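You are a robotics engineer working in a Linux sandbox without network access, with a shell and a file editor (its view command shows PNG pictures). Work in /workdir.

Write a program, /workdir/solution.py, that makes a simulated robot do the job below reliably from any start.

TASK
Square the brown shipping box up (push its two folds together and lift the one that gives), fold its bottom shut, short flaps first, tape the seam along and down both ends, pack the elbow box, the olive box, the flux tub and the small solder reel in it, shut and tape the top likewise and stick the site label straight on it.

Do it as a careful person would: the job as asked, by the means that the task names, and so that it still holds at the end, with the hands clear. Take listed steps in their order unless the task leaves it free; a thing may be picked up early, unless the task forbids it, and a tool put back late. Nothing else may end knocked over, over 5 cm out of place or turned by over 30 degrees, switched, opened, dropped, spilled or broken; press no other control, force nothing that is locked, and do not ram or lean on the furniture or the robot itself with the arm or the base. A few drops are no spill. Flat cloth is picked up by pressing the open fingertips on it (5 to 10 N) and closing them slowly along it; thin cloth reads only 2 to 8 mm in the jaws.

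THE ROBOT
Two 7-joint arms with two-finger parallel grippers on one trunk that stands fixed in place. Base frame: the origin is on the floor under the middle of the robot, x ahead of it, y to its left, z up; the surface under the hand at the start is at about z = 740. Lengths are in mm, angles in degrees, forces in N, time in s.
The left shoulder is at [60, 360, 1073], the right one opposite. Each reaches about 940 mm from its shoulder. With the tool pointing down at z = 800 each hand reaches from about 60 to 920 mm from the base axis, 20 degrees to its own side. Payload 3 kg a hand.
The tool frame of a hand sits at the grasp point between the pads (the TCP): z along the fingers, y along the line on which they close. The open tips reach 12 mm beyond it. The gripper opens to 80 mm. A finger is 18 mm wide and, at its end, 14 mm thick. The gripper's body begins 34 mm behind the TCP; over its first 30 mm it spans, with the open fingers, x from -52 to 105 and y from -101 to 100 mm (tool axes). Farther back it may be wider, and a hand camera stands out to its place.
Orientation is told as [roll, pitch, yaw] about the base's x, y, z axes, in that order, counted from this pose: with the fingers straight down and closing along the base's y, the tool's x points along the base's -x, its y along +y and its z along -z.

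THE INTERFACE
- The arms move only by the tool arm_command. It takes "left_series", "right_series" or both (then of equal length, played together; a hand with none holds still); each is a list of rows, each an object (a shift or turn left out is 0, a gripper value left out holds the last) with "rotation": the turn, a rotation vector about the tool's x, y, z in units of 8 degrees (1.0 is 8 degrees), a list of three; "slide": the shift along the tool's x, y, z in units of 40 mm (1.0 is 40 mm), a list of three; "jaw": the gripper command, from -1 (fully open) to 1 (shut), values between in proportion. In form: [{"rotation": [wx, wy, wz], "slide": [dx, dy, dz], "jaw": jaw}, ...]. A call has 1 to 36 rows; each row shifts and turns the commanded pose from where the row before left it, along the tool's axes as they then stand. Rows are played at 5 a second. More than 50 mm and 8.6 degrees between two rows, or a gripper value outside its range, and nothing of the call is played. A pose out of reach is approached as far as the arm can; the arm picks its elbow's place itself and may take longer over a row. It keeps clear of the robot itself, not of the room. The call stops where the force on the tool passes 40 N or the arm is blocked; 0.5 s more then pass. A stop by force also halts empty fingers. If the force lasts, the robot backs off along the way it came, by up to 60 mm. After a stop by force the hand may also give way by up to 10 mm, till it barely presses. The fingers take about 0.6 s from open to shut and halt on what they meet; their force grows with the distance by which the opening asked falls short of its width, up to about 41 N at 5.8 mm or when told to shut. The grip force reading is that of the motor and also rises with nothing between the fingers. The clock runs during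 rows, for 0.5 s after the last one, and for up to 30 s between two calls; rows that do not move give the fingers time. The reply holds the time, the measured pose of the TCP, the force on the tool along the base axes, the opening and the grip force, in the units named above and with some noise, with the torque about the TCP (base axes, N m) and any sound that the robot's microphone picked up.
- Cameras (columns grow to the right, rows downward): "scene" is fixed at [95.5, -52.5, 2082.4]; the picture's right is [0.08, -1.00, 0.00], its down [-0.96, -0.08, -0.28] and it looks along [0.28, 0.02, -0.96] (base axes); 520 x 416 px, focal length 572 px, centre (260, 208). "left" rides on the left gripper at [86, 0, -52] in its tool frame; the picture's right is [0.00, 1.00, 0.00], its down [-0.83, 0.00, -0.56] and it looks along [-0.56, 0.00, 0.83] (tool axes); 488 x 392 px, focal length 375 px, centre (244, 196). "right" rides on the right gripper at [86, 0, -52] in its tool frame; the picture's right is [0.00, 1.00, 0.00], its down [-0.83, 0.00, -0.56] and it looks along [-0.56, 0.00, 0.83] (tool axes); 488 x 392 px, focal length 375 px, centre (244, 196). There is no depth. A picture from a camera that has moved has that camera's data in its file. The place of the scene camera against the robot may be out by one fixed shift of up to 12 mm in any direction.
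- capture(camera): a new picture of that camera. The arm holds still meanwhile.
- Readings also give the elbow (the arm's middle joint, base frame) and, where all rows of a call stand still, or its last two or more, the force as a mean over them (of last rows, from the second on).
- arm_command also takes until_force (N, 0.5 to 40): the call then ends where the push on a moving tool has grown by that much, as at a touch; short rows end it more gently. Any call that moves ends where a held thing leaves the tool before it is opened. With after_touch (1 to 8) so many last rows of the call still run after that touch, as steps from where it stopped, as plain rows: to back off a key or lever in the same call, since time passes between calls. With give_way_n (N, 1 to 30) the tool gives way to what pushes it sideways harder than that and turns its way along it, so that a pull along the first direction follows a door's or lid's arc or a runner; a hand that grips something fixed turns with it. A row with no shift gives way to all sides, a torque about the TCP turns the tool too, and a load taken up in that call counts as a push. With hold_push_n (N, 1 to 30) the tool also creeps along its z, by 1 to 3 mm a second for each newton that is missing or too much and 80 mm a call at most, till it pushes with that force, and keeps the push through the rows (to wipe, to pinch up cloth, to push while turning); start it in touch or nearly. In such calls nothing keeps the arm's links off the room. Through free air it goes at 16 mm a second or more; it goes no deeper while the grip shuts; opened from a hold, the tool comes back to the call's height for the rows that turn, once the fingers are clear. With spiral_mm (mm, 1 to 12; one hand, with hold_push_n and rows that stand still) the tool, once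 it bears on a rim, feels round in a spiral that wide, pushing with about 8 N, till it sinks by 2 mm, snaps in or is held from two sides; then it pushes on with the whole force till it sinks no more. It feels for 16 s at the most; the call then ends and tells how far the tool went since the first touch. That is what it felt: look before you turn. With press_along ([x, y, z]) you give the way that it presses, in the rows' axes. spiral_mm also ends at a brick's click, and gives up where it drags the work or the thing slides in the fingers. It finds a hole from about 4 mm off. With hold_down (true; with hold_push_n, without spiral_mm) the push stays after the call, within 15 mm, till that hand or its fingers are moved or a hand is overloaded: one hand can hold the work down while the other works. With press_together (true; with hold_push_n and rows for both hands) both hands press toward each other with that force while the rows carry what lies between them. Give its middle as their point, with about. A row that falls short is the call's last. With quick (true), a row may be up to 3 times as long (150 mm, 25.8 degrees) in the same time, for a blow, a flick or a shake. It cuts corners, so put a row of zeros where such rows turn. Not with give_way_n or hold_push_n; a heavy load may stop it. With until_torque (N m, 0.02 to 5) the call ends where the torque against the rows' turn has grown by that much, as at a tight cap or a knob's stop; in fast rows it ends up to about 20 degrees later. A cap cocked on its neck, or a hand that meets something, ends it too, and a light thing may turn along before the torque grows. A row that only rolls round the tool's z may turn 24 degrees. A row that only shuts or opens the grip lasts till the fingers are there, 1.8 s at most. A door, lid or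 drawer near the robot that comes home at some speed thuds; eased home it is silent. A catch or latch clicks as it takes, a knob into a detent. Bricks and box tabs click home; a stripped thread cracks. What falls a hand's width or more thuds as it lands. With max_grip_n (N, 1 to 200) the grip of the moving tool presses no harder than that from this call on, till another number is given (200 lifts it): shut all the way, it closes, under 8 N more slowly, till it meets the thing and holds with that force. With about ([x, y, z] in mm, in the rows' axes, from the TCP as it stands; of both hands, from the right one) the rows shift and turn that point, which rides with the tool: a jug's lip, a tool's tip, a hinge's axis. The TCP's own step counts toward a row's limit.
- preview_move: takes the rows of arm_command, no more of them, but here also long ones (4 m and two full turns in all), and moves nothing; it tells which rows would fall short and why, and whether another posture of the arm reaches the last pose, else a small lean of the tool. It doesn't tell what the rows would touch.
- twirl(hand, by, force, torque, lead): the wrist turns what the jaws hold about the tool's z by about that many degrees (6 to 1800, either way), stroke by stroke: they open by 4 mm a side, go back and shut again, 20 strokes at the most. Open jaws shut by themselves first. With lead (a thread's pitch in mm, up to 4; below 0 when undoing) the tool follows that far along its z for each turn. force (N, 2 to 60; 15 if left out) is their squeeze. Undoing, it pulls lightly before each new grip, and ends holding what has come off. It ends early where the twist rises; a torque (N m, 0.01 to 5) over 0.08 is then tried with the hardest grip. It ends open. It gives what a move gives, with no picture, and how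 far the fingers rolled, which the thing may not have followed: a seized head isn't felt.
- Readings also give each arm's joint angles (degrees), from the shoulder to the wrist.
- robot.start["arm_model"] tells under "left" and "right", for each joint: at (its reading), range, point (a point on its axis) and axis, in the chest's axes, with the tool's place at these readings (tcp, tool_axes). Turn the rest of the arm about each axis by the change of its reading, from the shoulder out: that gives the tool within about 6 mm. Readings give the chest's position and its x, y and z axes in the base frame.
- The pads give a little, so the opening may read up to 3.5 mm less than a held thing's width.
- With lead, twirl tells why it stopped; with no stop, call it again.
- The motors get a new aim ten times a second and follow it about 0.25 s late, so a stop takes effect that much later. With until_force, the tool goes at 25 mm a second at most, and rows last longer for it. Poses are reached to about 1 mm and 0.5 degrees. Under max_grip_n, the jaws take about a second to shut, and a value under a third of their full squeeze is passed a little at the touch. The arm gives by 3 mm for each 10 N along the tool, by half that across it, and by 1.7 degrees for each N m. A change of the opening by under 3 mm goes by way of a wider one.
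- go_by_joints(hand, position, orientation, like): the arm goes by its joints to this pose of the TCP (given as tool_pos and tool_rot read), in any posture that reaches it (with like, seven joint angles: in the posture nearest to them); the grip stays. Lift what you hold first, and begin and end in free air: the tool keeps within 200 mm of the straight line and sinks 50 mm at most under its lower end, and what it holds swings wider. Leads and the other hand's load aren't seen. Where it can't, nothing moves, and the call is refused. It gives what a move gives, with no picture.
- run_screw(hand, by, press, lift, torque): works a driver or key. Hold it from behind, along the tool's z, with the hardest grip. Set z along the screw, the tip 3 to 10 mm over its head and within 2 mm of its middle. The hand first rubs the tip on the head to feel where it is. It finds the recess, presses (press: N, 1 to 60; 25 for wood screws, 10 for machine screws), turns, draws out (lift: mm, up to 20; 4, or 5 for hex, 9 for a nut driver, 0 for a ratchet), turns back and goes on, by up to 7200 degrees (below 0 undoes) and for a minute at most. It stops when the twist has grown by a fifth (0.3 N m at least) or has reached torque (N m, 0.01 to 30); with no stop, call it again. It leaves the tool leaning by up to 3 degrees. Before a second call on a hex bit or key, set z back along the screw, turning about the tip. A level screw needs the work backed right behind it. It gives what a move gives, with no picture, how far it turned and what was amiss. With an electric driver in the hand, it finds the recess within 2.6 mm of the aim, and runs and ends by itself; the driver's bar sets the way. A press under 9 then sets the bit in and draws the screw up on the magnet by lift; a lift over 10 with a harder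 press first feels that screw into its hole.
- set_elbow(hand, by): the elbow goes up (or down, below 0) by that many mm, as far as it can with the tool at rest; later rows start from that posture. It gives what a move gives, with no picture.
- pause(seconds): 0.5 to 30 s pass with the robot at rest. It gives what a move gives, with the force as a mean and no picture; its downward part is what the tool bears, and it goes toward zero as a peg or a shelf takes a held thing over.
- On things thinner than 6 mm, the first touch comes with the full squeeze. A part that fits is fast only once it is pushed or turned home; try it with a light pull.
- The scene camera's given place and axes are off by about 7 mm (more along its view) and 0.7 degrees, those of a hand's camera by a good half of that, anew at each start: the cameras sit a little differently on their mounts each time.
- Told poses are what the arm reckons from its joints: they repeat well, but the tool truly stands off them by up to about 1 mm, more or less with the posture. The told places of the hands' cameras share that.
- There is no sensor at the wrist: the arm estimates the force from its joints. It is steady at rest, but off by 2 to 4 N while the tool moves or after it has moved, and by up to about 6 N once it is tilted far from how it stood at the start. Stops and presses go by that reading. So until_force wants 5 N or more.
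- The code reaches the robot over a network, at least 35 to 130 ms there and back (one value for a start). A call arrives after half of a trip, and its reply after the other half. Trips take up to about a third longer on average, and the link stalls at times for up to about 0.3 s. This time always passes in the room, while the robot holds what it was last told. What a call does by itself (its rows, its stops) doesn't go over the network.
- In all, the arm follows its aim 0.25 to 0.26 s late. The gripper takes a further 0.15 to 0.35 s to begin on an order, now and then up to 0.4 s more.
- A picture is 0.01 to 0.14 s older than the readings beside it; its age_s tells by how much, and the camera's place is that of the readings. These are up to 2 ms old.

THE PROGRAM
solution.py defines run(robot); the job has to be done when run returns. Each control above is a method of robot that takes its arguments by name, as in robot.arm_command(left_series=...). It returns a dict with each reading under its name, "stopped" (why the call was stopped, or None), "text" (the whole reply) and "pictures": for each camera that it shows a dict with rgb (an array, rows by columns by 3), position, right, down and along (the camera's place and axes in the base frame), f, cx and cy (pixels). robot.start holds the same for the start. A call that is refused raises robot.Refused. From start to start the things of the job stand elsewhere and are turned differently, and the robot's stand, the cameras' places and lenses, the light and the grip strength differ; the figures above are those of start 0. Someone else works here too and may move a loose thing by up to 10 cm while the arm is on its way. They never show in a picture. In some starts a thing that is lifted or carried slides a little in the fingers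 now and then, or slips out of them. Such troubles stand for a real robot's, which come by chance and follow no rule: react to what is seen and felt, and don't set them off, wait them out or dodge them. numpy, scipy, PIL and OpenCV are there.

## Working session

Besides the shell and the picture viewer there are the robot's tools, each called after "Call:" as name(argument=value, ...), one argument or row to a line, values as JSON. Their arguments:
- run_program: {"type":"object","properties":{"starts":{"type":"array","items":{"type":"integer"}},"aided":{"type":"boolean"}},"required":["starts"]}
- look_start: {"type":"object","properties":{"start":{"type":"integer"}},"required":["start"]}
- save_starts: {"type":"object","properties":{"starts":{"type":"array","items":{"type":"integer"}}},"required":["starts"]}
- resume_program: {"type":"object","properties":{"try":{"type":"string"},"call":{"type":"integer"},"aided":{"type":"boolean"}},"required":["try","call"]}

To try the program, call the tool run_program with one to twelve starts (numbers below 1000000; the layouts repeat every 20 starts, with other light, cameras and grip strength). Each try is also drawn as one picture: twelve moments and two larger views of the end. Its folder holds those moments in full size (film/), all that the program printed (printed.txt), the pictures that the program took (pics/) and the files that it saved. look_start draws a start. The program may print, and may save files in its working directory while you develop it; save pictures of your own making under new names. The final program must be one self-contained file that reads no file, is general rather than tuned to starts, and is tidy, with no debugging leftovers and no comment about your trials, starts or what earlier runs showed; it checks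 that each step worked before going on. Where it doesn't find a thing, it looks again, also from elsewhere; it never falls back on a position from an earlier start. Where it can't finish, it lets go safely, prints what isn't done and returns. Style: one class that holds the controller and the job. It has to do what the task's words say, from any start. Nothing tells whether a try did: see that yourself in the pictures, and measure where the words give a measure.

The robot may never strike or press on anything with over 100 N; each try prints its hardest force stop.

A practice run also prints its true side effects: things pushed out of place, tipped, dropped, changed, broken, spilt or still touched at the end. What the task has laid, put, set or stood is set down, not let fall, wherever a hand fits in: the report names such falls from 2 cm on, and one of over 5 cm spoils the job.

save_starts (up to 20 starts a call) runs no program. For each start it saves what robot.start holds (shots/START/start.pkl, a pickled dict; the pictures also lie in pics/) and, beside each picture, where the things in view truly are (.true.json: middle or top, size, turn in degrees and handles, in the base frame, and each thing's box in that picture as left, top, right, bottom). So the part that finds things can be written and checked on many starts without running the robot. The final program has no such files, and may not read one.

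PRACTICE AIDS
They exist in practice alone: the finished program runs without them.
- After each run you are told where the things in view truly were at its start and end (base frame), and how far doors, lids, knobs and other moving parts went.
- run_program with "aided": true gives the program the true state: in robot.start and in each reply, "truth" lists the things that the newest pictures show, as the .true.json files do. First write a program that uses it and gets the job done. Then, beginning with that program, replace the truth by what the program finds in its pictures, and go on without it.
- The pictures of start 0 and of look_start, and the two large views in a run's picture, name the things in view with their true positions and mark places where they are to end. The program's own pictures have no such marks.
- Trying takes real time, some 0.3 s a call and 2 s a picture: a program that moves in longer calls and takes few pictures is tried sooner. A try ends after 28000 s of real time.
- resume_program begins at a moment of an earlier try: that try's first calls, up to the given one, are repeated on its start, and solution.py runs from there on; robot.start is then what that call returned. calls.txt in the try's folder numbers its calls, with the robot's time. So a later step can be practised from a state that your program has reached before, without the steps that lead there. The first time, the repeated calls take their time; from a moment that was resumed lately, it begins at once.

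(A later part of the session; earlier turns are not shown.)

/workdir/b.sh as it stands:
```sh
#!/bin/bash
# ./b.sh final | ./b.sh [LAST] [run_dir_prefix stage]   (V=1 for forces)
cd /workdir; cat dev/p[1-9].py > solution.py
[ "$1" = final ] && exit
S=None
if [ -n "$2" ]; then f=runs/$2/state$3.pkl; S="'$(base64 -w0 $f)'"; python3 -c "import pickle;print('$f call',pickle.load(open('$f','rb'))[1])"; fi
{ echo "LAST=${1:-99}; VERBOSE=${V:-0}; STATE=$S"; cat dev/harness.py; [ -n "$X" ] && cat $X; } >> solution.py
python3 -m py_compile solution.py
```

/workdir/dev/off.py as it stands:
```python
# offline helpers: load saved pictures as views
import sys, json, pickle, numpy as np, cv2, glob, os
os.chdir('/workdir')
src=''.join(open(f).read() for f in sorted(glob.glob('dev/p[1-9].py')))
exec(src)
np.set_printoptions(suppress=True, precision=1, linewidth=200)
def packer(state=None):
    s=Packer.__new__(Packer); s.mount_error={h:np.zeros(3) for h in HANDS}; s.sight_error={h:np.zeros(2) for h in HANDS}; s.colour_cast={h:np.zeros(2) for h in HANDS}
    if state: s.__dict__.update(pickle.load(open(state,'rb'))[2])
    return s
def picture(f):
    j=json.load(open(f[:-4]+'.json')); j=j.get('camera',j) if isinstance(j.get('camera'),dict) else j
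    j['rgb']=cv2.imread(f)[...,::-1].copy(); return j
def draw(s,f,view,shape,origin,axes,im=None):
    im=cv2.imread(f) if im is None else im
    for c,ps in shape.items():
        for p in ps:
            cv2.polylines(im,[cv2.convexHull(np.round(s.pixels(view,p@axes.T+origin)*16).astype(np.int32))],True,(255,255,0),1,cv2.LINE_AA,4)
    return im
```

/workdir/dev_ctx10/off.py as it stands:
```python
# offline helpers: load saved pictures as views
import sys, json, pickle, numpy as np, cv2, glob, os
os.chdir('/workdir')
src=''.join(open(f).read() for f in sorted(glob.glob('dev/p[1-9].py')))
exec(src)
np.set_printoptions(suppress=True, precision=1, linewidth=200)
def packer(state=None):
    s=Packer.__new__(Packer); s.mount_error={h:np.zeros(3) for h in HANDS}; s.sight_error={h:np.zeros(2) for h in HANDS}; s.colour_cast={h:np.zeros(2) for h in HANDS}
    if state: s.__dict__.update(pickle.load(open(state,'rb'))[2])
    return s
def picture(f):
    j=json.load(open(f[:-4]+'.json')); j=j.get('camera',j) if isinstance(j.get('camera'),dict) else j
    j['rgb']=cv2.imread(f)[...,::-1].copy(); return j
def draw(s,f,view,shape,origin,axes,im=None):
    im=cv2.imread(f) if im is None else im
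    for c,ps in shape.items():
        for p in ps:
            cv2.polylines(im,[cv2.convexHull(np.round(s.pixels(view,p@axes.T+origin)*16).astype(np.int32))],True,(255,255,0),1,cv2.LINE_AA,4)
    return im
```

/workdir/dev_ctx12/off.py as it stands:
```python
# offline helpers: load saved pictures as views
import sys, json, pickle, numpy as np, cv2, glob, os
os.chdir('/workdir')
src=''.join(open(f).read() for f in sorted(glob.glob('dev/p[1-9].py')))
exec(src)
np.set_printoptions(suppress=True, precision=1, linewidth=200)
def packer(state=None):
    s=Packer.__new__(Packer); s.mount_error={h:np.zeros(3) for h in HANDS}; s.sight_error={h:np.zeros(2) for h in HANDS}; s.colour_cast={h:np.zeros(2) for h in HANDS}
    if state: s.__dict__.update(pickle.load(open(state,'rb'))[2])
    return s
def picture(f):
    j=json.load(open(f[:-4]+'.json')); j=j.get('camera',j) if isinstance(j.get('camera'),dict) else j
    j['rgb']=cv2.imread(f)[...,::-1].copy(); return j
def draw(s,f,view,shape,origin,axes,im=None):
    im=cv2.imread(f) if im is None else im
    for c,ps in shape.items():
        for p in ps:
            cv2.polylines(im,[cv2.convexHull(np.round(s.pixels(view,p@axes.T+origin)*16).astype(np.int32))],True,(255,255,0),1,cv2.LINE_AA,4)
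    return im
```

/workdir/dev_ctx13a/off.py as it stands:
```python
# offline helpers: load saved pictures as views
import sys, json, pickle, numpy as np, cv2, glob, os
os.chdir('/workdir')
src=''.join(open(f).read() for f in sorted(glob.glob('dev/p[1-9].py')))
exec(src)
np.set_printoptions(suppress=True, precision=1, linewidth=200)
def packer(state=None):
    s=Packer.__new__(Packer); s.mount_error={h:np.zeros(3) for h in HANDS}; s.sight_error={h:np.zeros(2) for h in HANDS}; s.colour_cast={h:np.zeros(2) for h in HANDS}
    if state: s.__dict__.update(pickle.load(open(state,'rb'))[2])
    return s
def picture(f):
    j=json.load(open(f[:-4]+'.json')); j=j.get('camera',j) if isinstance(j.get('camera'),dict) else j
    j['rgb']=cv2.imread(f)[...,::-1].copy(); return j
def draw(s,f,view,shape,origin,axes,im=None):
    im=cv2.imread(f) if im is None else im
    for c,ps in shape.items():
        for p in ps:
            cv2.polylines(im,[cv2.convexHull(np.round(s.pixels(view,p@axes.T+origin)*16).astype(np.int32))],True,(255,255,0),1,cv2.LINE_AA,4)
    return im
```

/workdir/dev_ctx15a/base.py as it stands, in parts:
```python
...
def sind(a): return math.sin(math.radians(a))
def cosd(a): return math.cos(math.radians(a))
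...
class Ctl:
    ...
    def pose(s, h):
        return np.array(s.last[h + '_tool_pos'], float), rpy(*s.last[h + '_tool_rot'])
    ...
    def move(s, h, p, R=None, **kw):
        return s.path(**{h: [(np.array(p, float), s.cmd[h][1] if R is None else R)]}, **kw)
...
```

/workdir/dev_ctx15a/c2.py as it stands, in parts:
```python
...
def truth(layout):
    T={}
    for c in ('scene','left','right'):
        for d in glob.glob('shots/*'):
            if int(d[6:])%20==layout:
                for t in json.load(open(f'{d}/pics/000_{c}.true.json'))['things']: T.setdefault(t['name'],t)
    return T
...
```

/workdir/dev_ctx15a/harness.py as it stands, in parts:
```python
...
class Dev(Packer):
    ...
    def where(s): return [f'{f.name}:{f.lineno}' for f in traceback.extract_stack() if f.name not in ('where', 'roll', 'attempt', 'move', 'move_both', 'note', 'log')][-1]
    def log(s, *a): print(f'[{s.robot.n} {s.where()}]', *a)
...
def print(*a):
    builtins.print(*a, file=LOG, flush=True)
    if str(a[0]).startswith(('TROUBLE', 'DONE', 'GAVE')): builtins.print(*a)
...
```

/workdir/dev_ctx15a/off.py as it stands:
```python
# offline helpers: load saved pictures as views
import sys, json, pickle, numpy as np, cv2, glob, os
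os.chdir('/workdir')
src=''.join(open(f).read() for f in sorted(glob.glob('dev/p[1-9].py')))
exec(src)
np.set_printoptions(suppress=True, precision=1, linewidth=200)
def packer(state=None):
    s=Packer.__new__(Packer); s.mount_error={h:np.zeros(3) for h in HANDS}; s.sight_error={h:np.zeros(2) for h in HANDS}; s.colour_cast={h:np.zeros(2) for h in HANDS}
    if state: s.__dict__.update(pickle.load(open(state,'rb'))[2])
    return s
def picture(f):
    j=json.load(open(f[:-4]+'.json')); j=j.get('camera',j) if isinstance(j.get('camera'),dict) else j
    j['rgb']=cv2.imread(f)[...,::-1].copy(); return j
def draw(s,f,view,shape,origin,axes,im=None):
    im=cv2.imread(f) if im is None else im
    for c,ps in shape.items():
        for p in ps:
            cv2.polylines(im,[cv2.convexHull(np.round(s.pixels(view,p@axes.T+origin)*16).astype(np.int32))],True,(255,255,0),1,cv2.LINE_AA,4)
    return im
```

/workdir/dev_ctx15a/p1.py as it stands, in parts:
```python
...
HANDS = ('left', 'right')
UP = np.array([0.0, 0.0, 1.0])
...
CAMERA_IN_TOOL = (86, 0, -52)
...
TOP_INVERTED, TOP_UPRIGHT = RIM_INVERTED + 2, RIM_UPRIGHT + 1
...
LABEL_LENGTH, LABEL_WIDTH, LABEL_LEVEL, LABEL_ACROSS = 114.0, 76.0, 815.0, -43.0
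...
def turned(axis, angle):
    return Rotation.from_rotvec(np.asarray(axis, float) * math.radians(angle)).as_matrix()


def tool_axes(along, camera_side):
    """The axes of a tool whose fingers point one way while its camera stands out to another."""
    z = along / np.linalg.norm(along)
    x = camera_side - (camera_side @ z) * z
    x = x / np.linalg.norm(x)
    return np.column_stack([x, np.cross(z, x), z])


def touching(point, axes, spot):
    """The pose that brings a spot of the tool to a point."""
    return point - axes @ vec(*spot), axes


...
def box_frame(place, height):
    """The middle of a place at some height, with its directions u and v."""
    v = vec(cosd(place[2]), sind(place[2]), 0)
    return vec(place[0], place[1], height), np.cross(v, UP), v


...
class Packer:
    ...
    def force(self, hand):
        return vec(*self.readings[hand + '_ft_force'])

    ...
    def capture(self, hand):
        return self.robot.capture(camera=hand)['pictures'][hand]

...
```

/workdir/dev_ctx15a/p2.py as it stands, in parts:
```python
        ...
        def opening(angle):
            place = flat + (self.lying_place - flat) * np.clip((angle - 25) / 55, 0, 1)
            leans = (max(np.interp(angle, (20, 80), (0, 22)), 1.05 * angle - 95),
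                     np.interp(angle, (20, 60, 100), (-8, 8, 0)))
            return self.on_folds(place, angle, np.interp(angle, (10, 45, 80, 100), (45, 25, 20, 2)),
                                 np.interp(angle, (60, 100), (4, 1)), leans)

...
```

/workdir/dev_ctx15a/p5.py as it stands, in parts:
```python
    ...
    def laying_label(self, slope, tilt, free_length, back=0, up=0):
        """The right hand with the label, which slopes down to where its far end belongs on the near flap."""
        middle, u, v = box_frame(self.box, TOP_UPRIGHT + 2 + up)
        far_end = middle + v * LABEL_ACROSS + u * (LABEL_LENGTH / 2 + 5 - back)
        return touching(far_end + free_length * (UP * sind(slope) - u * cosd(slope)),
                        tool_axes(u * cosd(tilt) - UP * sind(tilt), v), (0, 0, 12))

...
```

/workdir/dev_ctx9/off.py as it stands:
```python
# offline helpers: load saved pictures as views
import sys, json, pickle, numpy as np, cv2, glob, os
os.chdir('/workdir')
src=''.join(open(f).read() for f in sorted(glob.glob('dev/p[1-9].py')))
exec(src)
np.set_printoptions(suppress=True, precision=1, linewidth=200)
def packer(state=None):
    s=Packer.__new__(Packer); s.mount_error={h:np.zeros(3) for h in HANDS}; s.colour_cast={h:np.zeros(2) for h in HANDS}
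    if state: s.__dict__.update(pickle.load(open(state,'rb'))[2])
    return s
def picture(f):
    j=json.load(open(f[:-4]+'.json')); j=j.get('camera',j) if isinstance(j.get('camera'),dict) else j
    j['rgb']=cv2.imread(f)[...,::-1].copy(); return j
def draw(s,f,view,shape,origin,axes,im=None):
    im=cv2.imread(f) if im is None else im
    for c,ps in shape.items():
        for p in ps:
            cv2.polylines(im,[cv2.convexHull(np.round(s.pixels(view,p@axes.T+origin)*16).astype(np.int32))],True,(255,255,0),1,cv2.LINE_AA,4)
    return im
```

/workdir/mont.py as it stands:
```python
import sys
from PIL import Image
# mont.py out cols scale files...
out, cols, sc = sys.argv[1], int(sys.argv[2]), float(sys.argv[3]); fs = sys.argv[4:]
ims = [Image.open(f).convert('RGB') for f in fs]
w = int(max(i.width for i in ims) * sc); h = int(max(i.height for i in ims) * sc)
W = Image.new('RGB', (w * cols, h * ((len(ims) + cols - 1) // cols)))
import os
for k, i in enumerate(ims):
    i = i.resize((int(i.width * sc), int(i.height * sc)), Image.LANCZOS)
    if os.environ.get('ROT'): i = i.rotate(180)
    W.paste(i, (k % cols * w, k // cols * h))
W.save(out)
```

View /workdir/v/a.png

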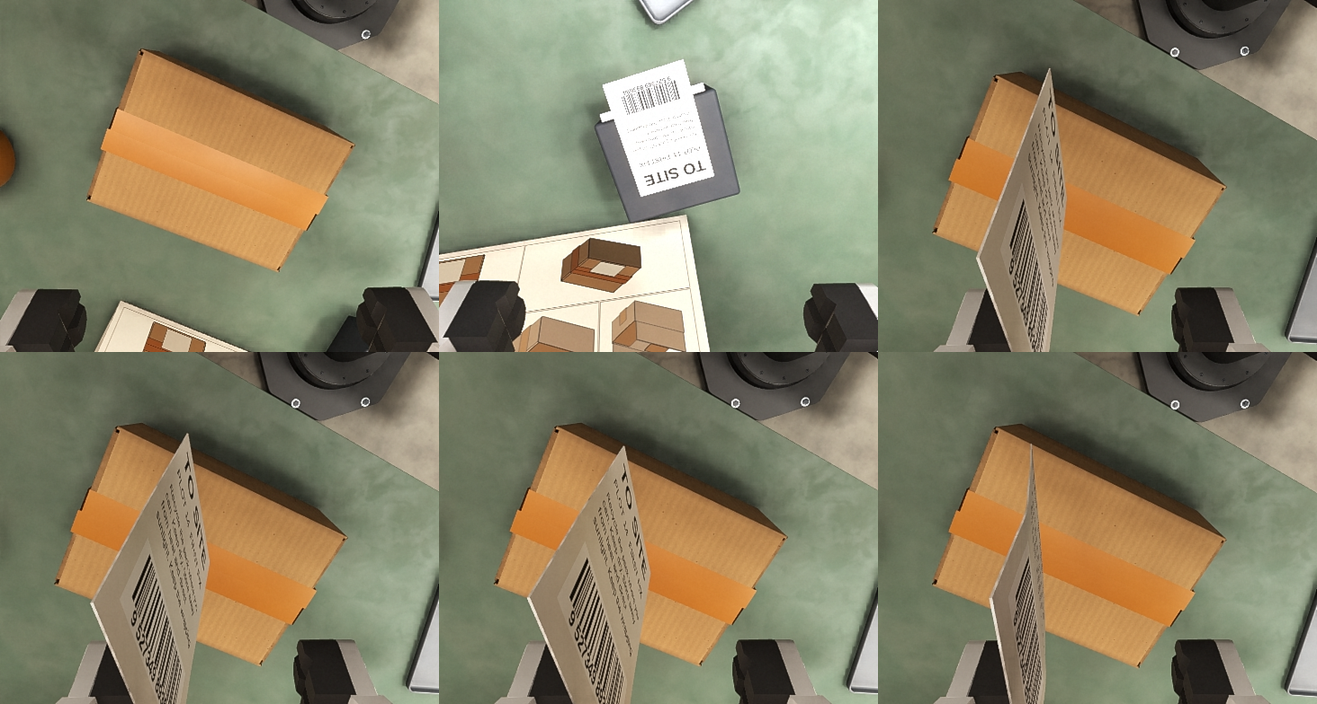

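View /workdir/v/b.png

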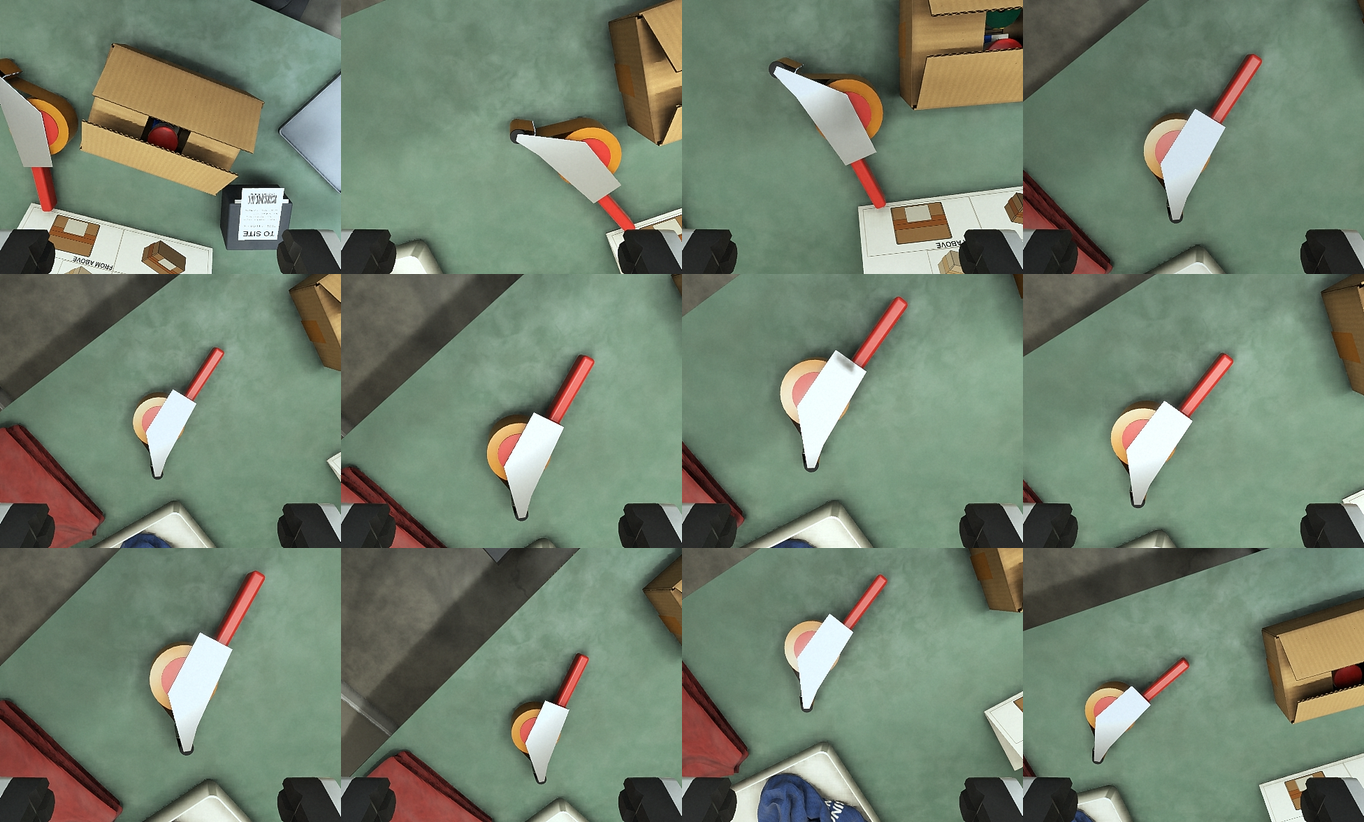

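```bash
cd /workdir; cat > /tmp/c.py <<'E'
exec(open('dev/off.py').read())
s=packer('runs/131_start185/state13.pkl')
for n,pts in (('349',[(352,215),(375,230)]),('361',[(190,195),(182,215),(200,240),(250,200)]),('365',[(215,250),(220,280)]),('367',[(150,170),(160,200)]),('375',[(155,135)])):
    f=f'runs/131_start185/pics/{n}_right.png'; p=picture(f)
    gains = np.exp(-np.insert(s.colour_cast['right'], 1, 0))
    rgb = np.minimum((cv2.GaussianBlur(p['rgb'], (0, 0), 0.8) + 4.0) * gains, 259 * gains.min())
    red, blue = np.log(rgb[..., 0] / rgb[..., 1]), np.log(rgb[..., 2] / rgb[..., 1]); value = rgb.max(2) / np.percentile(rgb.max(2), 99.5)
    for x,y in pts: print(n,(x,y),p['rgb'][y,x],'red %.2f blue %.2f value %.2f'%(red[y,x],blue[y,x],value[y,x]))
print(s.colour_cast)
E
python3 /tmp/c.py
```

```text
349 (352, 215) [199 204 193] red 0.05 blue -0.07 value 0.87
349 (375, 230) [219  66  56] red 1.20 blue -0.19 value 0.93
361 (190, 195) [209 197 165] red 0.13 blue -0.20 value 0.97
361 (182, 215) [212 190 146] red 0.19 blue -0.28 value 0.98
361 (200, 240) [213 229 237] red 0.01 blue 0.00 value 0.99
361 (250, 200) [215 230 240] red 0.01 blue 0.02 value 1.00
365 (215, 250) [230 178 104] red 0.32 blue -0.55 value 1.00
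365 (220, 280) [224 161  70] red 0.40 blue -0.79 value 0.98
367 (150, 170) [241 234 206] red 0.07 blue -0.15 value 1.00
367 (160, 200) [235 216 183] red 0.15 blue -0.19 value 1.00
375 (155, 135) [226 208 171] red 0.16 blue -0.21 value 0.99
{'left': array([-0.,  0.]), 'right': array([-0.1,  0. ])}
```

```bash
cd /workdir && cat > dev/x.py <<'E'
_att = Dev.attempt
def attempt(s, *a, **k):
    if 'lay_label' in s.where() and k.get('step', 45) <= 5 and k.get('right'):
        way = k.pop('right'); r = True
        for p in way:
            r = _att(s, right=[p], **k)
            s.capture('left'); t = s.truth.get('site label', {})
            print('DONE', s.where(), s.pose('right')[0], s.opening('right'), s.force('right'), t.get('centre', t.get('top')), t.get('yaw'))
        return r
    return _att(s, *a, **k)
Dev.attempt = attempt
_travel = Dev.travel
def travel(s, left=None, right=None, **k):
    if left is not None and 'lay_label' in s.where() and left[0][1] > 400:
        _travel(s, left=left)
        return
    if right is not None and 'lay_label' in s.where() and k.get('height') == 980:
        _travel(s, right=right, **k)
        m, u, v = box_frame(s.box, TOP_UPRIGHT)
        eye = m + v * 270 + UP * 70 - u * 40
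        ax = tool_axes(-v * cosd(-20) - UP * sind(-20) * -1, UP)
        eye = m - u * 330 + v * 130 + UP * 70
        d = (m + v * LABEL_ACROSS - eye); d /= np.linalg.norm(d)
        z = turned(np.cross(d, UP) / np.linalg.norm(np.cross(d, UP)), 0) @ d
        side = np.cross(UP, d); side /= np.linalg.norm(side)
        z = turned(side, 34) @ d
        try: _travel(s, left=touching(eye, tool_axes(z, -UP if 0 else turned(side, 90) @ z), CAMERA_IN_TOOL), gap=80)
        except Trouble as e: print('DONE', e)
        return
    _travel(s, left, right, **k)
Dev.travel = travel
E
cat > dev/x.py <<'E'
_att = Dev.attempt
def attempt(s, *a, **k):
    if 'lay_label' in s.where() and k.get('step', 45) <= 5 and k.get('right'):
        way = k.pop('right'); r = True
        for p in way:
            r = _att(s, right=[p], pressing=True, **k)
            s.capture('right'); t = s.truth.get('site label', {})
            print('DONE', s.where(), s.pose('right')[0], s.opening('right'), s.force('right'), t.get('centre', t.get('top')), t.get('yaw'))
        return r
    return _att(s, *a, **k)
Dev.attempt = attempt
E
X=dev/x.py ./b.sh 14 131_start178 14
```

```text
runs/131_start178/state14.pkl call 387
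```

Call:
resume_program(
  try="131_start178",
  call=387,
  aided=true,
)

```text
start 178: the program ran to its end; ended at 1028 s after 40 calls; force stops 0; side effects: none; picture: runs/132_start178/film.png
truly, at the start (base frame, mm): brown shipping box middle [519.0, -36.0, 742.0], turned -75.0 degrees; elbow box middle [500.0, 262.0, 764.0], turned -157.0 degrees; brown shipping box inside top [475.0, -47.0, 828.0], turned -75.0 degrees; olive box middle [376.0, 308.0, 760.0], turned -157.0 degrees; flux tub middle [407.0, 224.0, 764.0], turned -157.0 degrees; small solder reel middle [470.0, 347.0, 759.0], turned -157.0 degrees; site label middle [671.0, 218.0, 815.0], turned -86.0 degrees; brown shipping box left bottom flap middle [423.0, -25.0, 749.0], turned to 0.0 degrees (shut 90.0, open 0.0); brown shipping box front bottom flap middle [428.0, -60.0, 742.0], turned to 0.0 degrees (shut 90.0, open 0.0); brown shipping box left wall middle [510.0, -2.0, 749.0], turned to 2.0 degrees (shut 90.0, open 0.0); order tray middle [441.0, 287.0, 746.0], turned -157.0 degrees; brown shipping box left top flap middle [597.0, 21.0, 749.0], turned to 0.0 degrees (shut 90.0, open 0.0); brown shipping box back bottom flap middle [470.0, -224.0, 752.0], turned to 0.0 degrees (shut 90.0, open 0.0); brown shipping box front top flap middle [609.0, -12.0, 742.0], turned to 0.0 degrees (shut 90.0, open 0.0); label feeder middle [697.0, 220.0, 777.0], turned -86.0 degrees; brown shipping box back wall middle [561.0, -200.0, 752.0], turned to 178.0 degrees (shut 90.0, open 0.0)
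truly, at the end (base frame, mm): brown shipping box middle [572.0, -159.0, 792.0], turned -88.0 degrees; site label middle [445.0, -160.0, 845.0], turned -178.0 degrees; brown shipping box left top flap middle [482.0, -81.0, 838.0], turned to 91.2 degrees (shut 90.0, open 0.0); brown shipping box back top flap middle [442.0, -160.0, 843.0], turned to 90.2 degrees (shut 90.0, open 0.0); brown shipping box left wall middle [481.0, -38.0, 792.0], turned to 91.1 degrees (shut 90.0, open 0.0); brown shipping box front top flap middle [529.0, -160.0, 843.0], turned to 90.2 degrees (shut 90.0, open 0.0); brown shipping box back wall middle [398.0, -161.0, 792.0], turned to 88.9 degrees (shut 90.0, open 0.0); brown shipping box right top flap middle [489.0, -239.0, 839.0], turned to 89.9 degrees (shut 90.0, open 0.0); brown shipping box right wall middle [489.0, -282.0, 792.0], turned to 91.1 degrees (shut 90.0, open 0.0); order tray middle [441.0, 287.0, 746.0], turned -157.0 degrees; label feeder middle [697.0, 220.0, 777.0], turned -86.0 degrees; shipping box leaflet middle [883.0, 10.0, 873.0], turned -92.0 degrees; red tape gun middle [595.0, -472.0, 769.0], turned 5.0 degrees
truly, parts that move: brown shipping box left bottom flap turns from 90 (shut) to 0 (open) degrees: 0 at the start, 0 to 149.5 on the way, 89.7 at the end; brown shipping box front bottom flap turns from 90 (shut) to 0 (open) degrees: 0 at the start, 0 to 90.3 on the way, 90 at the end; brown shipping box left wall turns from 90 (shut) to 0 (open) degrees: 2 at the start, 2 to 131.1 on the way, 91.1 at the end; brown shipping box left top flap turns from 90 (shut) to 0 (open) degrees: 0 at the start, 0 to 150.5 on the way, 91.2 at the end; brown shipping box back bottom flap turns from 90 (shut)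 to 0 (open) degrees: 0 at the start, 0 to 90.3 on the way, 90 at the end; brown shipping box front top flap turns from 90 (shut) to 0 (open) degrees: 0 at the start, -43.1 to 90.3 on the way, 90.2 at the end; brown shipping box back wall turns from 90 (shut) to 0 (open) degrees: 178 at the start, 48.9 to 178 on the way, 88.9 at the end; brown shipping box back top flap turns from 90 (shut) to 0 (open) degrees: 0 at the start, -41.9 to 90.4 on the way, 90.2 at the end
DONE lay_label:1579 [624.  212.8 851.1] 0.4 [-3.4  2.1  0.8] [671.0, 218.0, 835.0] -86.0
DONE lay_label:1579 [619.4 212.7 881.3] 0.4 [-4.1  2.8 -1. ] [659.0, 217.0, 851.0] -86.0
DONE lay_label:1579 [604.7 211.7 930.8] 0.4 [-2.7  2.8 -0.7] [640.0, 215.0, 896.0] -86.0
DONE lay_label:1582 [ 444.1 -142.5  920.2] 0.4 [3.1 2.  1.3] [446.0, -177.0, 885.0] -178.0
DONE lay_label:1582 [ 443.8 -135.2  910. ] 0.4 [1.  1.7 1.5] [446.0, -175.0, 880.0] -178.0
DONE lay_label:1582 [ 443.8 -129.9  898.9] 0.4 [ 0.   0.3 -0.6] [446.0, -173.0, 874.0] -178.0
DONE lay_label:1582 [ 443.3 -124.7  887.5] 0.4 [1.7 0.  0.2] [445.0, -169.0, 869.0] -178.0
DONE lay_label:1582 [ 443.6 -123.5  876.8] 0.4 [ 3.9  0.3 -0.1] [446.0, -168.0, 864.0] -178.0
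DONE lay_label:1582 [ 443.9 -123.2  870.9] 0.4 [ 2.1 -0.7  6.4] [446.0, -168.0, 861.0] -178.0
DONE lay_label:1583 [ 443.6 -126.4  872.4] 12.2 [ 0.7  1.1 -0.9] [445.0, -167.0, 860.0] -178.0
DONE lay_label:1585 [ 443.1 -113.6  876.4] 12.2 [ 1.6  0.2 -0.8] [445.0, -164.0, 857.0] -178.0
DONE lay_label:1585 [442.4 -98.4 883.7] 12.2 [ 0.6  0.7 -1.5] [445.0, -160.0, 845.0] -178.0
DONE lay_label:1585 [442.4 -78.2 908.1] 12.2 [ 0.   0.5 -0.6] [445.0, -160.0, 845.0] -178.0
DONE
```

```bash
cd /workdir && cat > dev/x.py <<'E'
_att = Dev.attempt
def attempt(s, *a, **k):
    r = _att(s, *a, **k)
    if 'lay_label' in s.where() and k.get('step', 45) <= 8 and k.get('right'):
        t = {t['name']: t for t in s.readings.get('truth') or []}.get('site label', {})
        print('DONE', s.robot.n, s.where(), s.pose('right')[0], s.opening('right'), s.force('right'), t.get('centre', t.get('top')), t.get('yaw'))
    return r
Dev.attempt = attempt
E
X=dev/x.py ./b.sh 14 131_start178 14
```

```text
runs/131_start178/state14.pkl call 387
```

Call:
resume_program(
  try="131_start178",
  call=387,
  aided=true,
)

```text
start 178: the program ran to its end; ended at 1022 s after 18 calls; force stops 0; side effects: none; picture: runs/133_start178/film.png
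truly, at the start (base frame, mm): brown shipping box middle [519.0, -36.0, 742.0], turned -75.0 degrees; elbow box middle [500.0, 262.0, 764.0], turned -157.0 degrees; brown shipping box inside top [475.0, -47.0, 828.0], turned -75.0 degrees; olive box middle [376.0, 308.0, 760.0], turned -157.0 degrees; flux tub middle [407.0, 224.0, 764.0], turned -157.0 degrees; small solder reel middle [470.0, 347.0, 759.0], turned -157.0 degrees; site label middle [671.0, 218.0, 815.0], turned -86.0 degrees; brown shipping box left bottom flap middle [423.0, -25.0, 749.0], turned to 0.0 degrees (shut 90.0, open 0.0); brown shipping box front bottom flap middle [428.0, -60.0, 742.0], turned to 0.0 degrees (shut 90.0, open 0.0); brown shipping box left wall middle [510.0, -2.0, 749.0], turned to 2.0 degrees (shut 90.0, open 0.0); order tray middle [441.0, 287.0, 746.0], turned -157.0 degrees; brown shipping box left top flap middle [597.0, 21.0, 749.0], turned to 0.0 degrees (shut 90.0, open 0.0); brown shipping box back bottom flap middle [470.0, -224.0, 752.0], turned to 0.0 degrees (shut 90.0, open 0.0); brown shipping box front top flap middle [609.0, -12.0, 742.0], turned to 0.0 degrees (shut 90.0, open 0.0); label feeder middle [697.0, 220.0, 777.0], turned -86.0 degrees; brown shipping box back wall middle [561.0, -200.0, 752.0], turned to 178.0 degrees (shut 90.0, open 0.0)
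truly, at the end (base frame, mm): brown shipping box middle [573.0, -159.0, 792.0], turned -88.0 degrees; site label middle [444.0, -159.0, 845.0], turned -178.0 degrees; brown shipping box left top flap middle [483.0, -81.0, 838.0], turned to 91.3 degrees (shut 90.0, open 0.0); brown shipping box back top flap middle [442.0, -159.0, 843.0], turned to 90.2 degrees (shut 90.0, open 0.0); brown shipping box left wall middle [483.0, -38.0, 792.0], turned to 91.1 degrees (shut 90.0, open 0.0); brown shipping box front top flap middle [530.0, -160.0, 843.0], turned to 90.2 degrees (shut 90.0, open 0.0); brown shipping box back wall middle [399.0, -160.0, 792.0], turned to 88.9 degrees (shut 90.0, open 0.0); brown shipping box right top flap middle [489.0, -238.0, 839.0], turned to 89.9 degrees (shut 90.0, open 0.0); brown shipping box right wall middle [489.0, -282.0, 792.0], turned to 91.1 degrees (shut 90.0, open 0.0); order tray middle [441.0, 287.0, 746.0], turned -157.0 degrees; label feeder middle [697.0, 220.0, 777.0], turned -86.0 degrees
truly, parts that move: brown shipping box left bottom flap turns from 90 (shut) to 0 (open) degrees: 0 at the start, 0 to 0 on the way, 0 at the end; brown shipping box front bottom flap turns from 90 (shut) to 0 (open) degrees: 0 at the start, 0 to 0 on the way, 0 at the end; brown shipping box left wall turns from 90 (shut) to 0 (open) degrees: 2 at the start, 2 to 91.1 on the way, 91.1 at the end; brown shipping box left top flap turns from 90 (shut) to 0 (open) degrees: 0 at the start, 0 to 91.3 on the way, 91.3 at the end; brown shipping box back bottom flap turns from 90 (shut) to 0 (open) degrees: 0 at the start, 0 to 0 on the way, 0 at the end; brown shipping box front top flap turns from 90 (shut) to 0 (open) degrees: 0 at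 the start, 0 to 90.2 on the way, 90.2 at the end; brown shipping box back wall turns from 90 (shut) to 0 (open) degrees: 178 at the start, 88.9 to 178 on the way, 88.9 at the end; brown shipping box right top flap turns from 90 (shut) to 0 (open) degrees: 90 at the start, 89.9 to 90 on the way, 89.9 at the end
DONE 398 lay_label:1577 [625.9 214.8 832. ] 30.2 [-2.3 -0.2  0.4] [671.0, 218.0, 819.0] -86.0
DONE 400 lay_label:1579 [603.8 214.4 931.1] 0.4 [-4.5 -0.1 -0.5] [639.0, 217.0, 896.0] -86.0
DONE 402 lay_label:1582 [ 443.3 -122.5  871.2] 0.4 [0.2 0.4 0.6] [445.0, -167.0, 861.0] -178.0
DONE 403 lay_label:1583 [ 442.6 -126.4  873.9] 12.2 [ 1.7  1.5 -0.3] [444.0, -166.0, 861.0] -178.0
DONE 405 lay_label:1585 [441.2 -77.7 910.5] 12.2 [ 0.1 -1.  -0.7] [444.0, -159.0, 845.0] -178.0
DONE
```

```bash
cd /workdir && cat > dev/x.py <<'E'
def work(s):
    first, s.robot.n, state = pickle.loads(base64.b64decode(STATE)); s.__dict__.update(state); s.release = None
    s.aim = {h: s.pose(h) for h in HANDS}
    def tell(w):
        s.capture('right'); t = s.truth.get('site label', {})
        print('DONE', w, s.pose('right')[0], s.opening('right'), s.force('right'), {k: v for k, v in t.items() if k in ('centre', 'top', 'yaw', 'size')})
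    tell('start')
    m, u, v = box_frame(s.box, TOP_UPRIGHT)
    eye = m - u * 170 + v * 190 + UP * 100
    d = (m + v * LABEL_ACROSS - u * 10 - eye); d /= np.linalg.norm(d)
    side = np.cross(UP, d); side /= np.linalg.norm(side)
    z = turned(side, 30) @ d
    try: s.travel(left=touching(eye, tool_axes(z, turned(side, 90) @ z), CAMERA_IN_TOOL), gap=80)
    except Trouble as e: print('DONE', e)
    s.capture('left')
    arc = [(8, 56, 93)]
    s.move(right=[s.laying_label(*arc[-1], -4, 4)], step=4, gap=12)
    tell('open'); s.capture('left')
    for away in ((10, 8), (25, 15), (45, 40)):
        s.move(right=[s.laying_label(*arc[-1], *away)], step=4); tell(away); s.capture('left')
Dev.work = work
E
X=dev/x.py ./b.sh 14 131_start178 15
```

```text
runs/131_start178/state15.pkl call 405
```

Call:
resume_program(
  try="131_start178",
  call=402,
  aided=true,
)

```text
start 178: the program ran to its end; ended at 1029 s after 15 calls; force stops 0; side effects: none; picture: runs/134_start178/film.png
truly, at the start (base frame, mm): brown shipping box middle [519.0, -36.0, 742.0], turned -75.0 degrees; elbow box middle [500.0, 262.0, 764.0], turned -157.0 degrees; brown shipping box inside top [475.0, -47.0, 828.0], turned -75.0 degrees; olive box middle [376.0, 308.0, 760.0], turned -157.0 degrees; flux tub middle [407.0, 224.0, 764.0], turned -157.0 degrees; small solder reel middle [470.0, 347.0, 759.0], turned -157.0 degrees; site label middle [671.0, 218.0, 815.0], turned -86.0 degrees; brown shipping box left bottom flap middle [423.0, -25.0, 749.0], turned to 0.0 degrees (shut 90.0, open 0.0); brown shipping box front bottom flap middle [428.0, -60.0, 742.0], turned to 0.0 degrees (shut 90.0, open 0.0); brown shipping box left wall middle [510.0,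 -2.0, 749.0], turned to 2.0 degrees (shut 90.0, open 0.0); order tray middle [441.0, 287.0, 746.0], turned -157.0 degrees; brown shipping box left top flap middle [597.0, 21.0, 749.0], turned to 0.0 degrees (shut 90.0, open 0.0); brown shipping box back bottom flap middle [470.0, -224.0, 752.0], turned to 0.0 degrees (shut 90.0, open 0.0); brown shipping box front top flap middle [609.0, -12.0, 742.0], turned to 0.0 degrees (shut 90.0, open 0.0); label feeder middle [697.0, 220.0, 777.0], turned -86.0 degrees; brown shipping box back wall middle [561.0, -200.0, 752.0], turned to 178.0 degrees (shut 90.0, open 0.0)
truly, at the end (base frame, mm): brown shipping box middle [573.0, -159.0, 792.0], turned -88.0 degrees; site label middle [445.0, -158.0, 845.0], turned -179.0 degrees; brown shipping box left top flap middle [483.0, -81.0, 838.0], turned to 91.2 degrees (shut 90.0, open 0.0); brown shipping box back top flap middle [442.0, -159.0, 843.0], turned to 90.2 degrees (shut 90.0, open 0.0); brown shipping box left wall middle [483.0, -38.0, 792.0], turned to 91.1 degrees (shut 90.0, open 0.0); brown shipping box front top flap middle [530.0, -161.0, 843.0], turned to 90.2 degrees (shut 90.0, open 0.0); brown shipping box back wall middle [399.0, -161.0, 792.0], turned to 88.9 degrees (shut 90.0, open 0.0); brown shipping box right top flap middle [489.0, -239.0, 839.0], turned to 89.9 degrees (shut 90.0, open 0.0); brown shipping box right wall middle [489.0, -282.0, 792.0], turned to 91.1 degrees (shut 90.0, open 0.0); shipping box leaflet middle [883.0, 10.0, 873.0], turned -92.0 degrees; label feeder middle [697.0, 220.0, 777.0], turned -86.0 degrees; order tray middle [441.0, 287.0, 746.0], turned -157.0 degrees
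truly, parts that move: brown shipping box left bottom flap turns from 90 (shut) to 0 (open) degrees: 0 at the start, 0 to 0 on the way, 0 at the end; brown shipping box front bottom flap turns from 90 (shut) to 0 (open) degrees: 0 at the start, 0 to 0 on the way, 0 at the end; brown shipping box left wall turns from 90 (shut) to 0 (open) degrees: 2 at the start, 2 to 91.1 on the way, 91.1 at the end; brown shipping box left top flap turns from 90 (shut) to 0 (open) degrees: 0 at the start, 0 to 91.3 on the way, 91.2 at the end; brown shipping box back bottom flap turns from 90 (shut) to 0 (open) degrees: 0 at the start, 0 to 0 on the way, 0 at the end; brown shipping box front top flap turns from 90 (shut) to 0 (open) degrees: 0 at the start, 0 to 90.2 on the way, 90.2 at the end; brown shipping box back wall turns from 90 (shut) to 0 (open) degrees: 178 at the start, 88.9 to 178 on the way, 88.9 at the end; brown shipping box right top flap turns from 90 (shut) to 0 (open) degrees: 90 at the start, 89.9 to 90 on the way, 89.9 at the end
DONE start [ 444.7 -122.2  871.4] 0.4 [ 1.6 -2.9  3.1] {'centre': [446.0, -167.0, 861.0], 'size': [76.0, 114.0, 0.0], 'yaw': -179.0}
DONE open [ 444.  -126.2  873. ] 12.2 [ 0.7  0.  -0.8] {'centre': [445.0, -163.0, 862.0], 'size': [76.0, 114.0, 0.0], 'yaw': -179.0}
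DONE (10, 8) [ 443.6 -111.8  878.5] 12.2 [2.2 0.  0.2] {'centre': [445.0, -161.0, 859.0], 'size': [76.0, 114.0, 0.0], 'yaw': -179.0}
DONE (25, 15) [443.7 -97.3 886.1] 12.2 [ 0.2 -0.8 -0.6] {'centre': [445.0, -158.0, 845.0], 'size': [76.0, 114.0, 0.0], 'yaw': -179.0}
DONE (45, 40) [442.9 -77.2 909.5] 12.2 [ 0.4 -1.4 -1.5] {'centre': [445.0, -158.0, 845.0], 'size': [76.0, 114.0, 0.0], 'yaw': -179.0}
```

```bash
cd /workdir && P=runs/134_start178/pics && ls $P/*.png | tr '\n' ' ' && python3 mont.py v/a.png 3 0.9 $(ls $P/*_left.png | tail -5) $(ls $P/*_right.png | tail -5 | head -1)
```

```text
runs/134_start178/pics/459_right.png runs/134_start178/pics/461_left.png runs/134_start178/pics/463_right.png runs/134_start178/pics/464_left.png runs/134_start178/pics/466_right.png runs/134_start178/pics/467_left.png runs/134_start178/pics/469_right.png runs/134_start178/pics/470_left.png runs/134_start178/pics/472_right.png runs/134_start178/pics/473_left.png 
```

View /workdir/v/a.png

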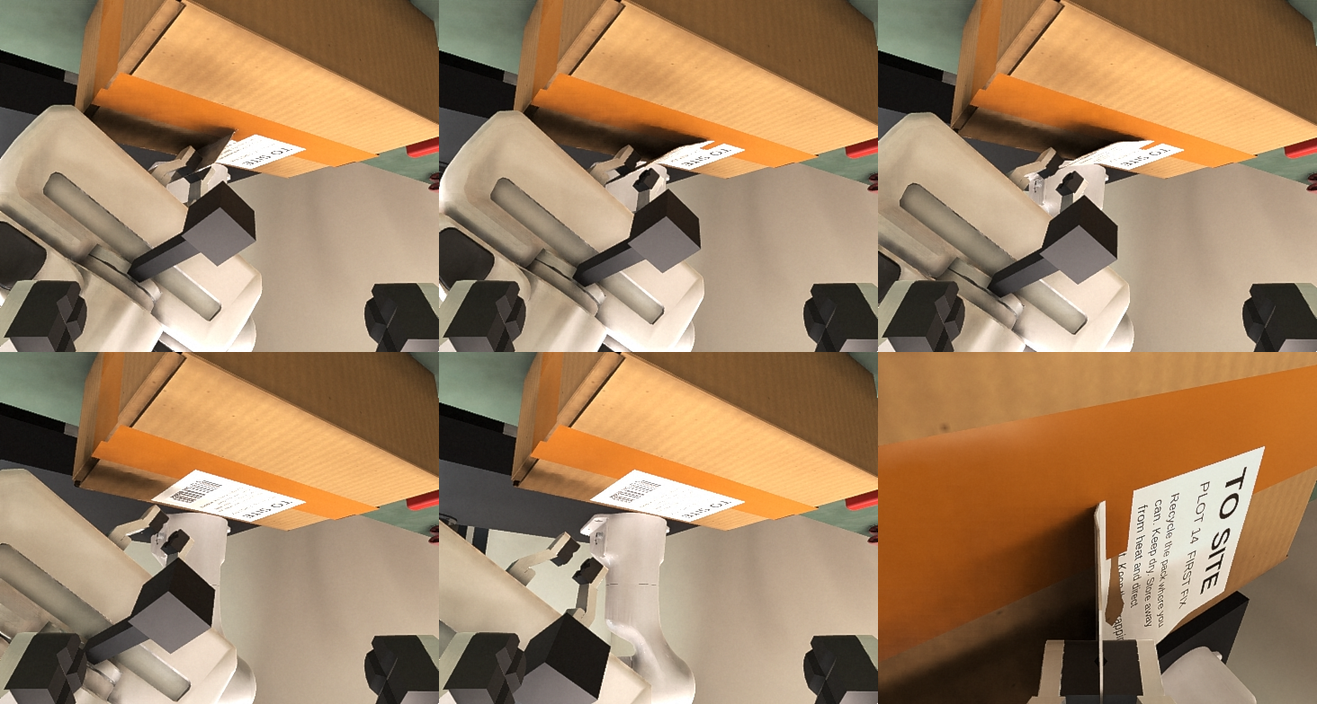

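```bash
cd /workdir && cat > dev/x.py <<'E'
def work(s):
    first, s.robot.n, state = pickle.loads(base64.b64decode(STATE)); s.__dict__.update(state); s.release = None
    s.aim = {h: s.pose(h) for h in HANDS}
    def tell(w):
        s.capture('right'); t = s.truth.get('site label', {})
        print('DONE', w, s.pose('right')[0], s.opening('right'), s.force('right'), {k: v for k, v in t.items() if k in ('centre', 'top', 'yaw', 'size')})
    tell('start')
Dev.work = work
E
X=dev/x.py ./b.sh 14 131_start178 15
```

```text
runs/131_start178/state15.pkl call 405
```

Call:
resume_program(
  try="131_start178",
  call=405,
  aided=true,
)

```text
start 178: the program ran to its end; ended at 1022 s after 1 calls; force stops 0; side effects: order label is still touched; picture: runs/135_start178/film.png
truly, at the start (base frame, mm): brown shipping box middle [519.0, -36.0, 742.0], turned -75.0 degrees; elbow box middle [500.0, 262.0, 764.0], turned -157.0 degrees; brown shipping box inside top [475.0, -47.0, 828.0], turned -75.0 degrees; olive box middle [376.0, 308.0, 760.0], turned -157.0 degrees; flux tub middle [407.0, 224.0, 764.0], turned -157.0 degrees; small solder reel middle [470.0, 347.0, 759.0], turned -157.0 degrees; site label middle [671.0, 218.0, 815.0], turned -86.0 degrees; brown shipping box left bottom flap middle [423.0, -25.0, 749.0], turned to 0.0 degrees (shut 90.0, open 0.0); brown shipping box front bottom flap middle [428.0, -60.0, 742.0], turned to 0.0 degrees (shut 90.0, open 0.0); brown shipping box left wall middle [510.0, -2.0, 749.0], turned to 2.0 degrees (shut 90.0, open 0.0); order tray middle [441.0, 287.0, 746.0], turned -157.0 degrees; brown shipping box left top flap middle [597.0, 21.0, 749.0], turned to 0.0 degrees (shut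 90.0, open 0.0); brown shipping box back bottom flap middle [470.0, -224.0, 752.0], turned to 0.0 degrees (shut 90.0, open 0.0); brown shipping box front top flap middle [609.0, -12.0, 742.0], turned to 0.0 degrees (shut 90.0, open 0.0); label feeder middle [697.0, 220.0, 777.0], turned -86.0 degrees; brown shipping box back wall middle [561.0, -200.0, 752.0], turned to 178.0 degrees (shut 90.0, open 0.0)
truly, at the end (base frame, mm): brown shipping box middle [573.0, -159.0, 792.0], turned -88.0 degrees; site label middle [444.0, -114.0, 879.0], turned -179.0 degrees; brown shipping box left top flap middle [483.0, -81.0, 838.0], turned to 91.3 degrees (shut 90.0, open 0.0); brown shipping box back top flap middle [443.0, -160.0, 843.0], turned to 90.2 degrees (shut 90.0, open 0.0); brown shipping box left wall middle [483.0, -38.0, 792.0], turned to 91.1 degrees (shut 90.0, open 0.0); brown shipping box front top flap middle [530.0, -161.0, 843.0], turned to 90.2 degrees (shut 90.0, open 0.0); brown shipping box back wall middle [399.0, -161.0, 792.0], turned to 88.9 degrees (shut 90.0, open 0.0); brown shipping box right top flap middle [489.0, -239.0, 839.0], turned to 89.9 degrees (shut 90.0, open 0.0); brown shipping box right wall middle [489.0, -282.0, 792.0], turned to 91.1 degrees (shut 90.0, open 0.0); order tray middle [441.0, 287.0, 746.0], turned -157.0 degrees; label feeder middle [697.0, 220.0, 777.0], turned -86.0 degrees; shipping box leaflet middle [883.0, 10.0, 873.0], turned -92.0 degrees
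truly, parts that move: brown shipping box left bottom flap turns from 90 (shut) to 0 (open) degrees: 0 at the start, 0 to 0 on the way, 0 at the end; brown shipping box front bottom flap turns from 90 (shut) to 0 (open) degrees: 0 at the start, 0 to 0 on the way, 0 at the end; brown shipping box left wall turns from 90 (shut) to 0 (open) degrees: 2 at the start, 2 to 91.1 on the way, 91.1 at the end; brown shipping box left top flap turns from 90 (shut) to 0 (open) degrees: 0 at the start, 0 to 91.3 on the way, 91.3 at the end; brown shipping box back bottom flap turns from 90 (shut) to 0 (open) degrees: 0 at the start, 0 to 0 on the way, 0 at the end; brown shipping box front top flap turns from 90 (shut) to 0 (open) degrees: 0 at the start, 0 to 90.2 on the way, 90.2 at the end; brown shipping box back wall turns from 90 (shut) to 0 (open) degrees: 178 at the start, 88.9 to 178 on the way, 88.9 at the end; brown shipping box back top flap turns from 90 (shut) to 0 (open) degrees: 90.2 at the start, 90.2 to 90.2 on the way, 90.2 at the end
DONE start [443.4 -77.4 910.4] 12.2 [-1.1  0.4  0. ] {'centre': [444.0, -114.0, 879.0], 'size': [76.0, 114.0, 0.0], 'yaw': -179.0}
```

```bash
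cd /workdir && cat > dev/x.py <<'E'
def work(s):
    first, s.robot.n, state = pickle.loads(base64.b64decode(STATE)); s.__dict__.update(state); s.release = None
    s.aim = {h: s.pose(h) for h in HANDS}
    def tell(w):
        s.capture('right'); t = s.truth.get('site label', {})
        print('DONE', w, s.pose('right')[0], s.opening('right'), s.force('right'), {k: v for k, v in t.items() if k in ('centre', 'top', 'yaw')})
    tell('start')
    arc = [(8, 56, 93)]
    for away in ((3, 6), (10, 8), (17, 11), (25, 15), (45, 40)):
        s.move(right=[s.laying_label(*arc[-1], *away)], step=4); tell(away)
Dev.work = work
E
X=dev/x.py ./b.sh 14 131_start178 15
```

```text
runs/131_start178/state15.pkl call 405
```

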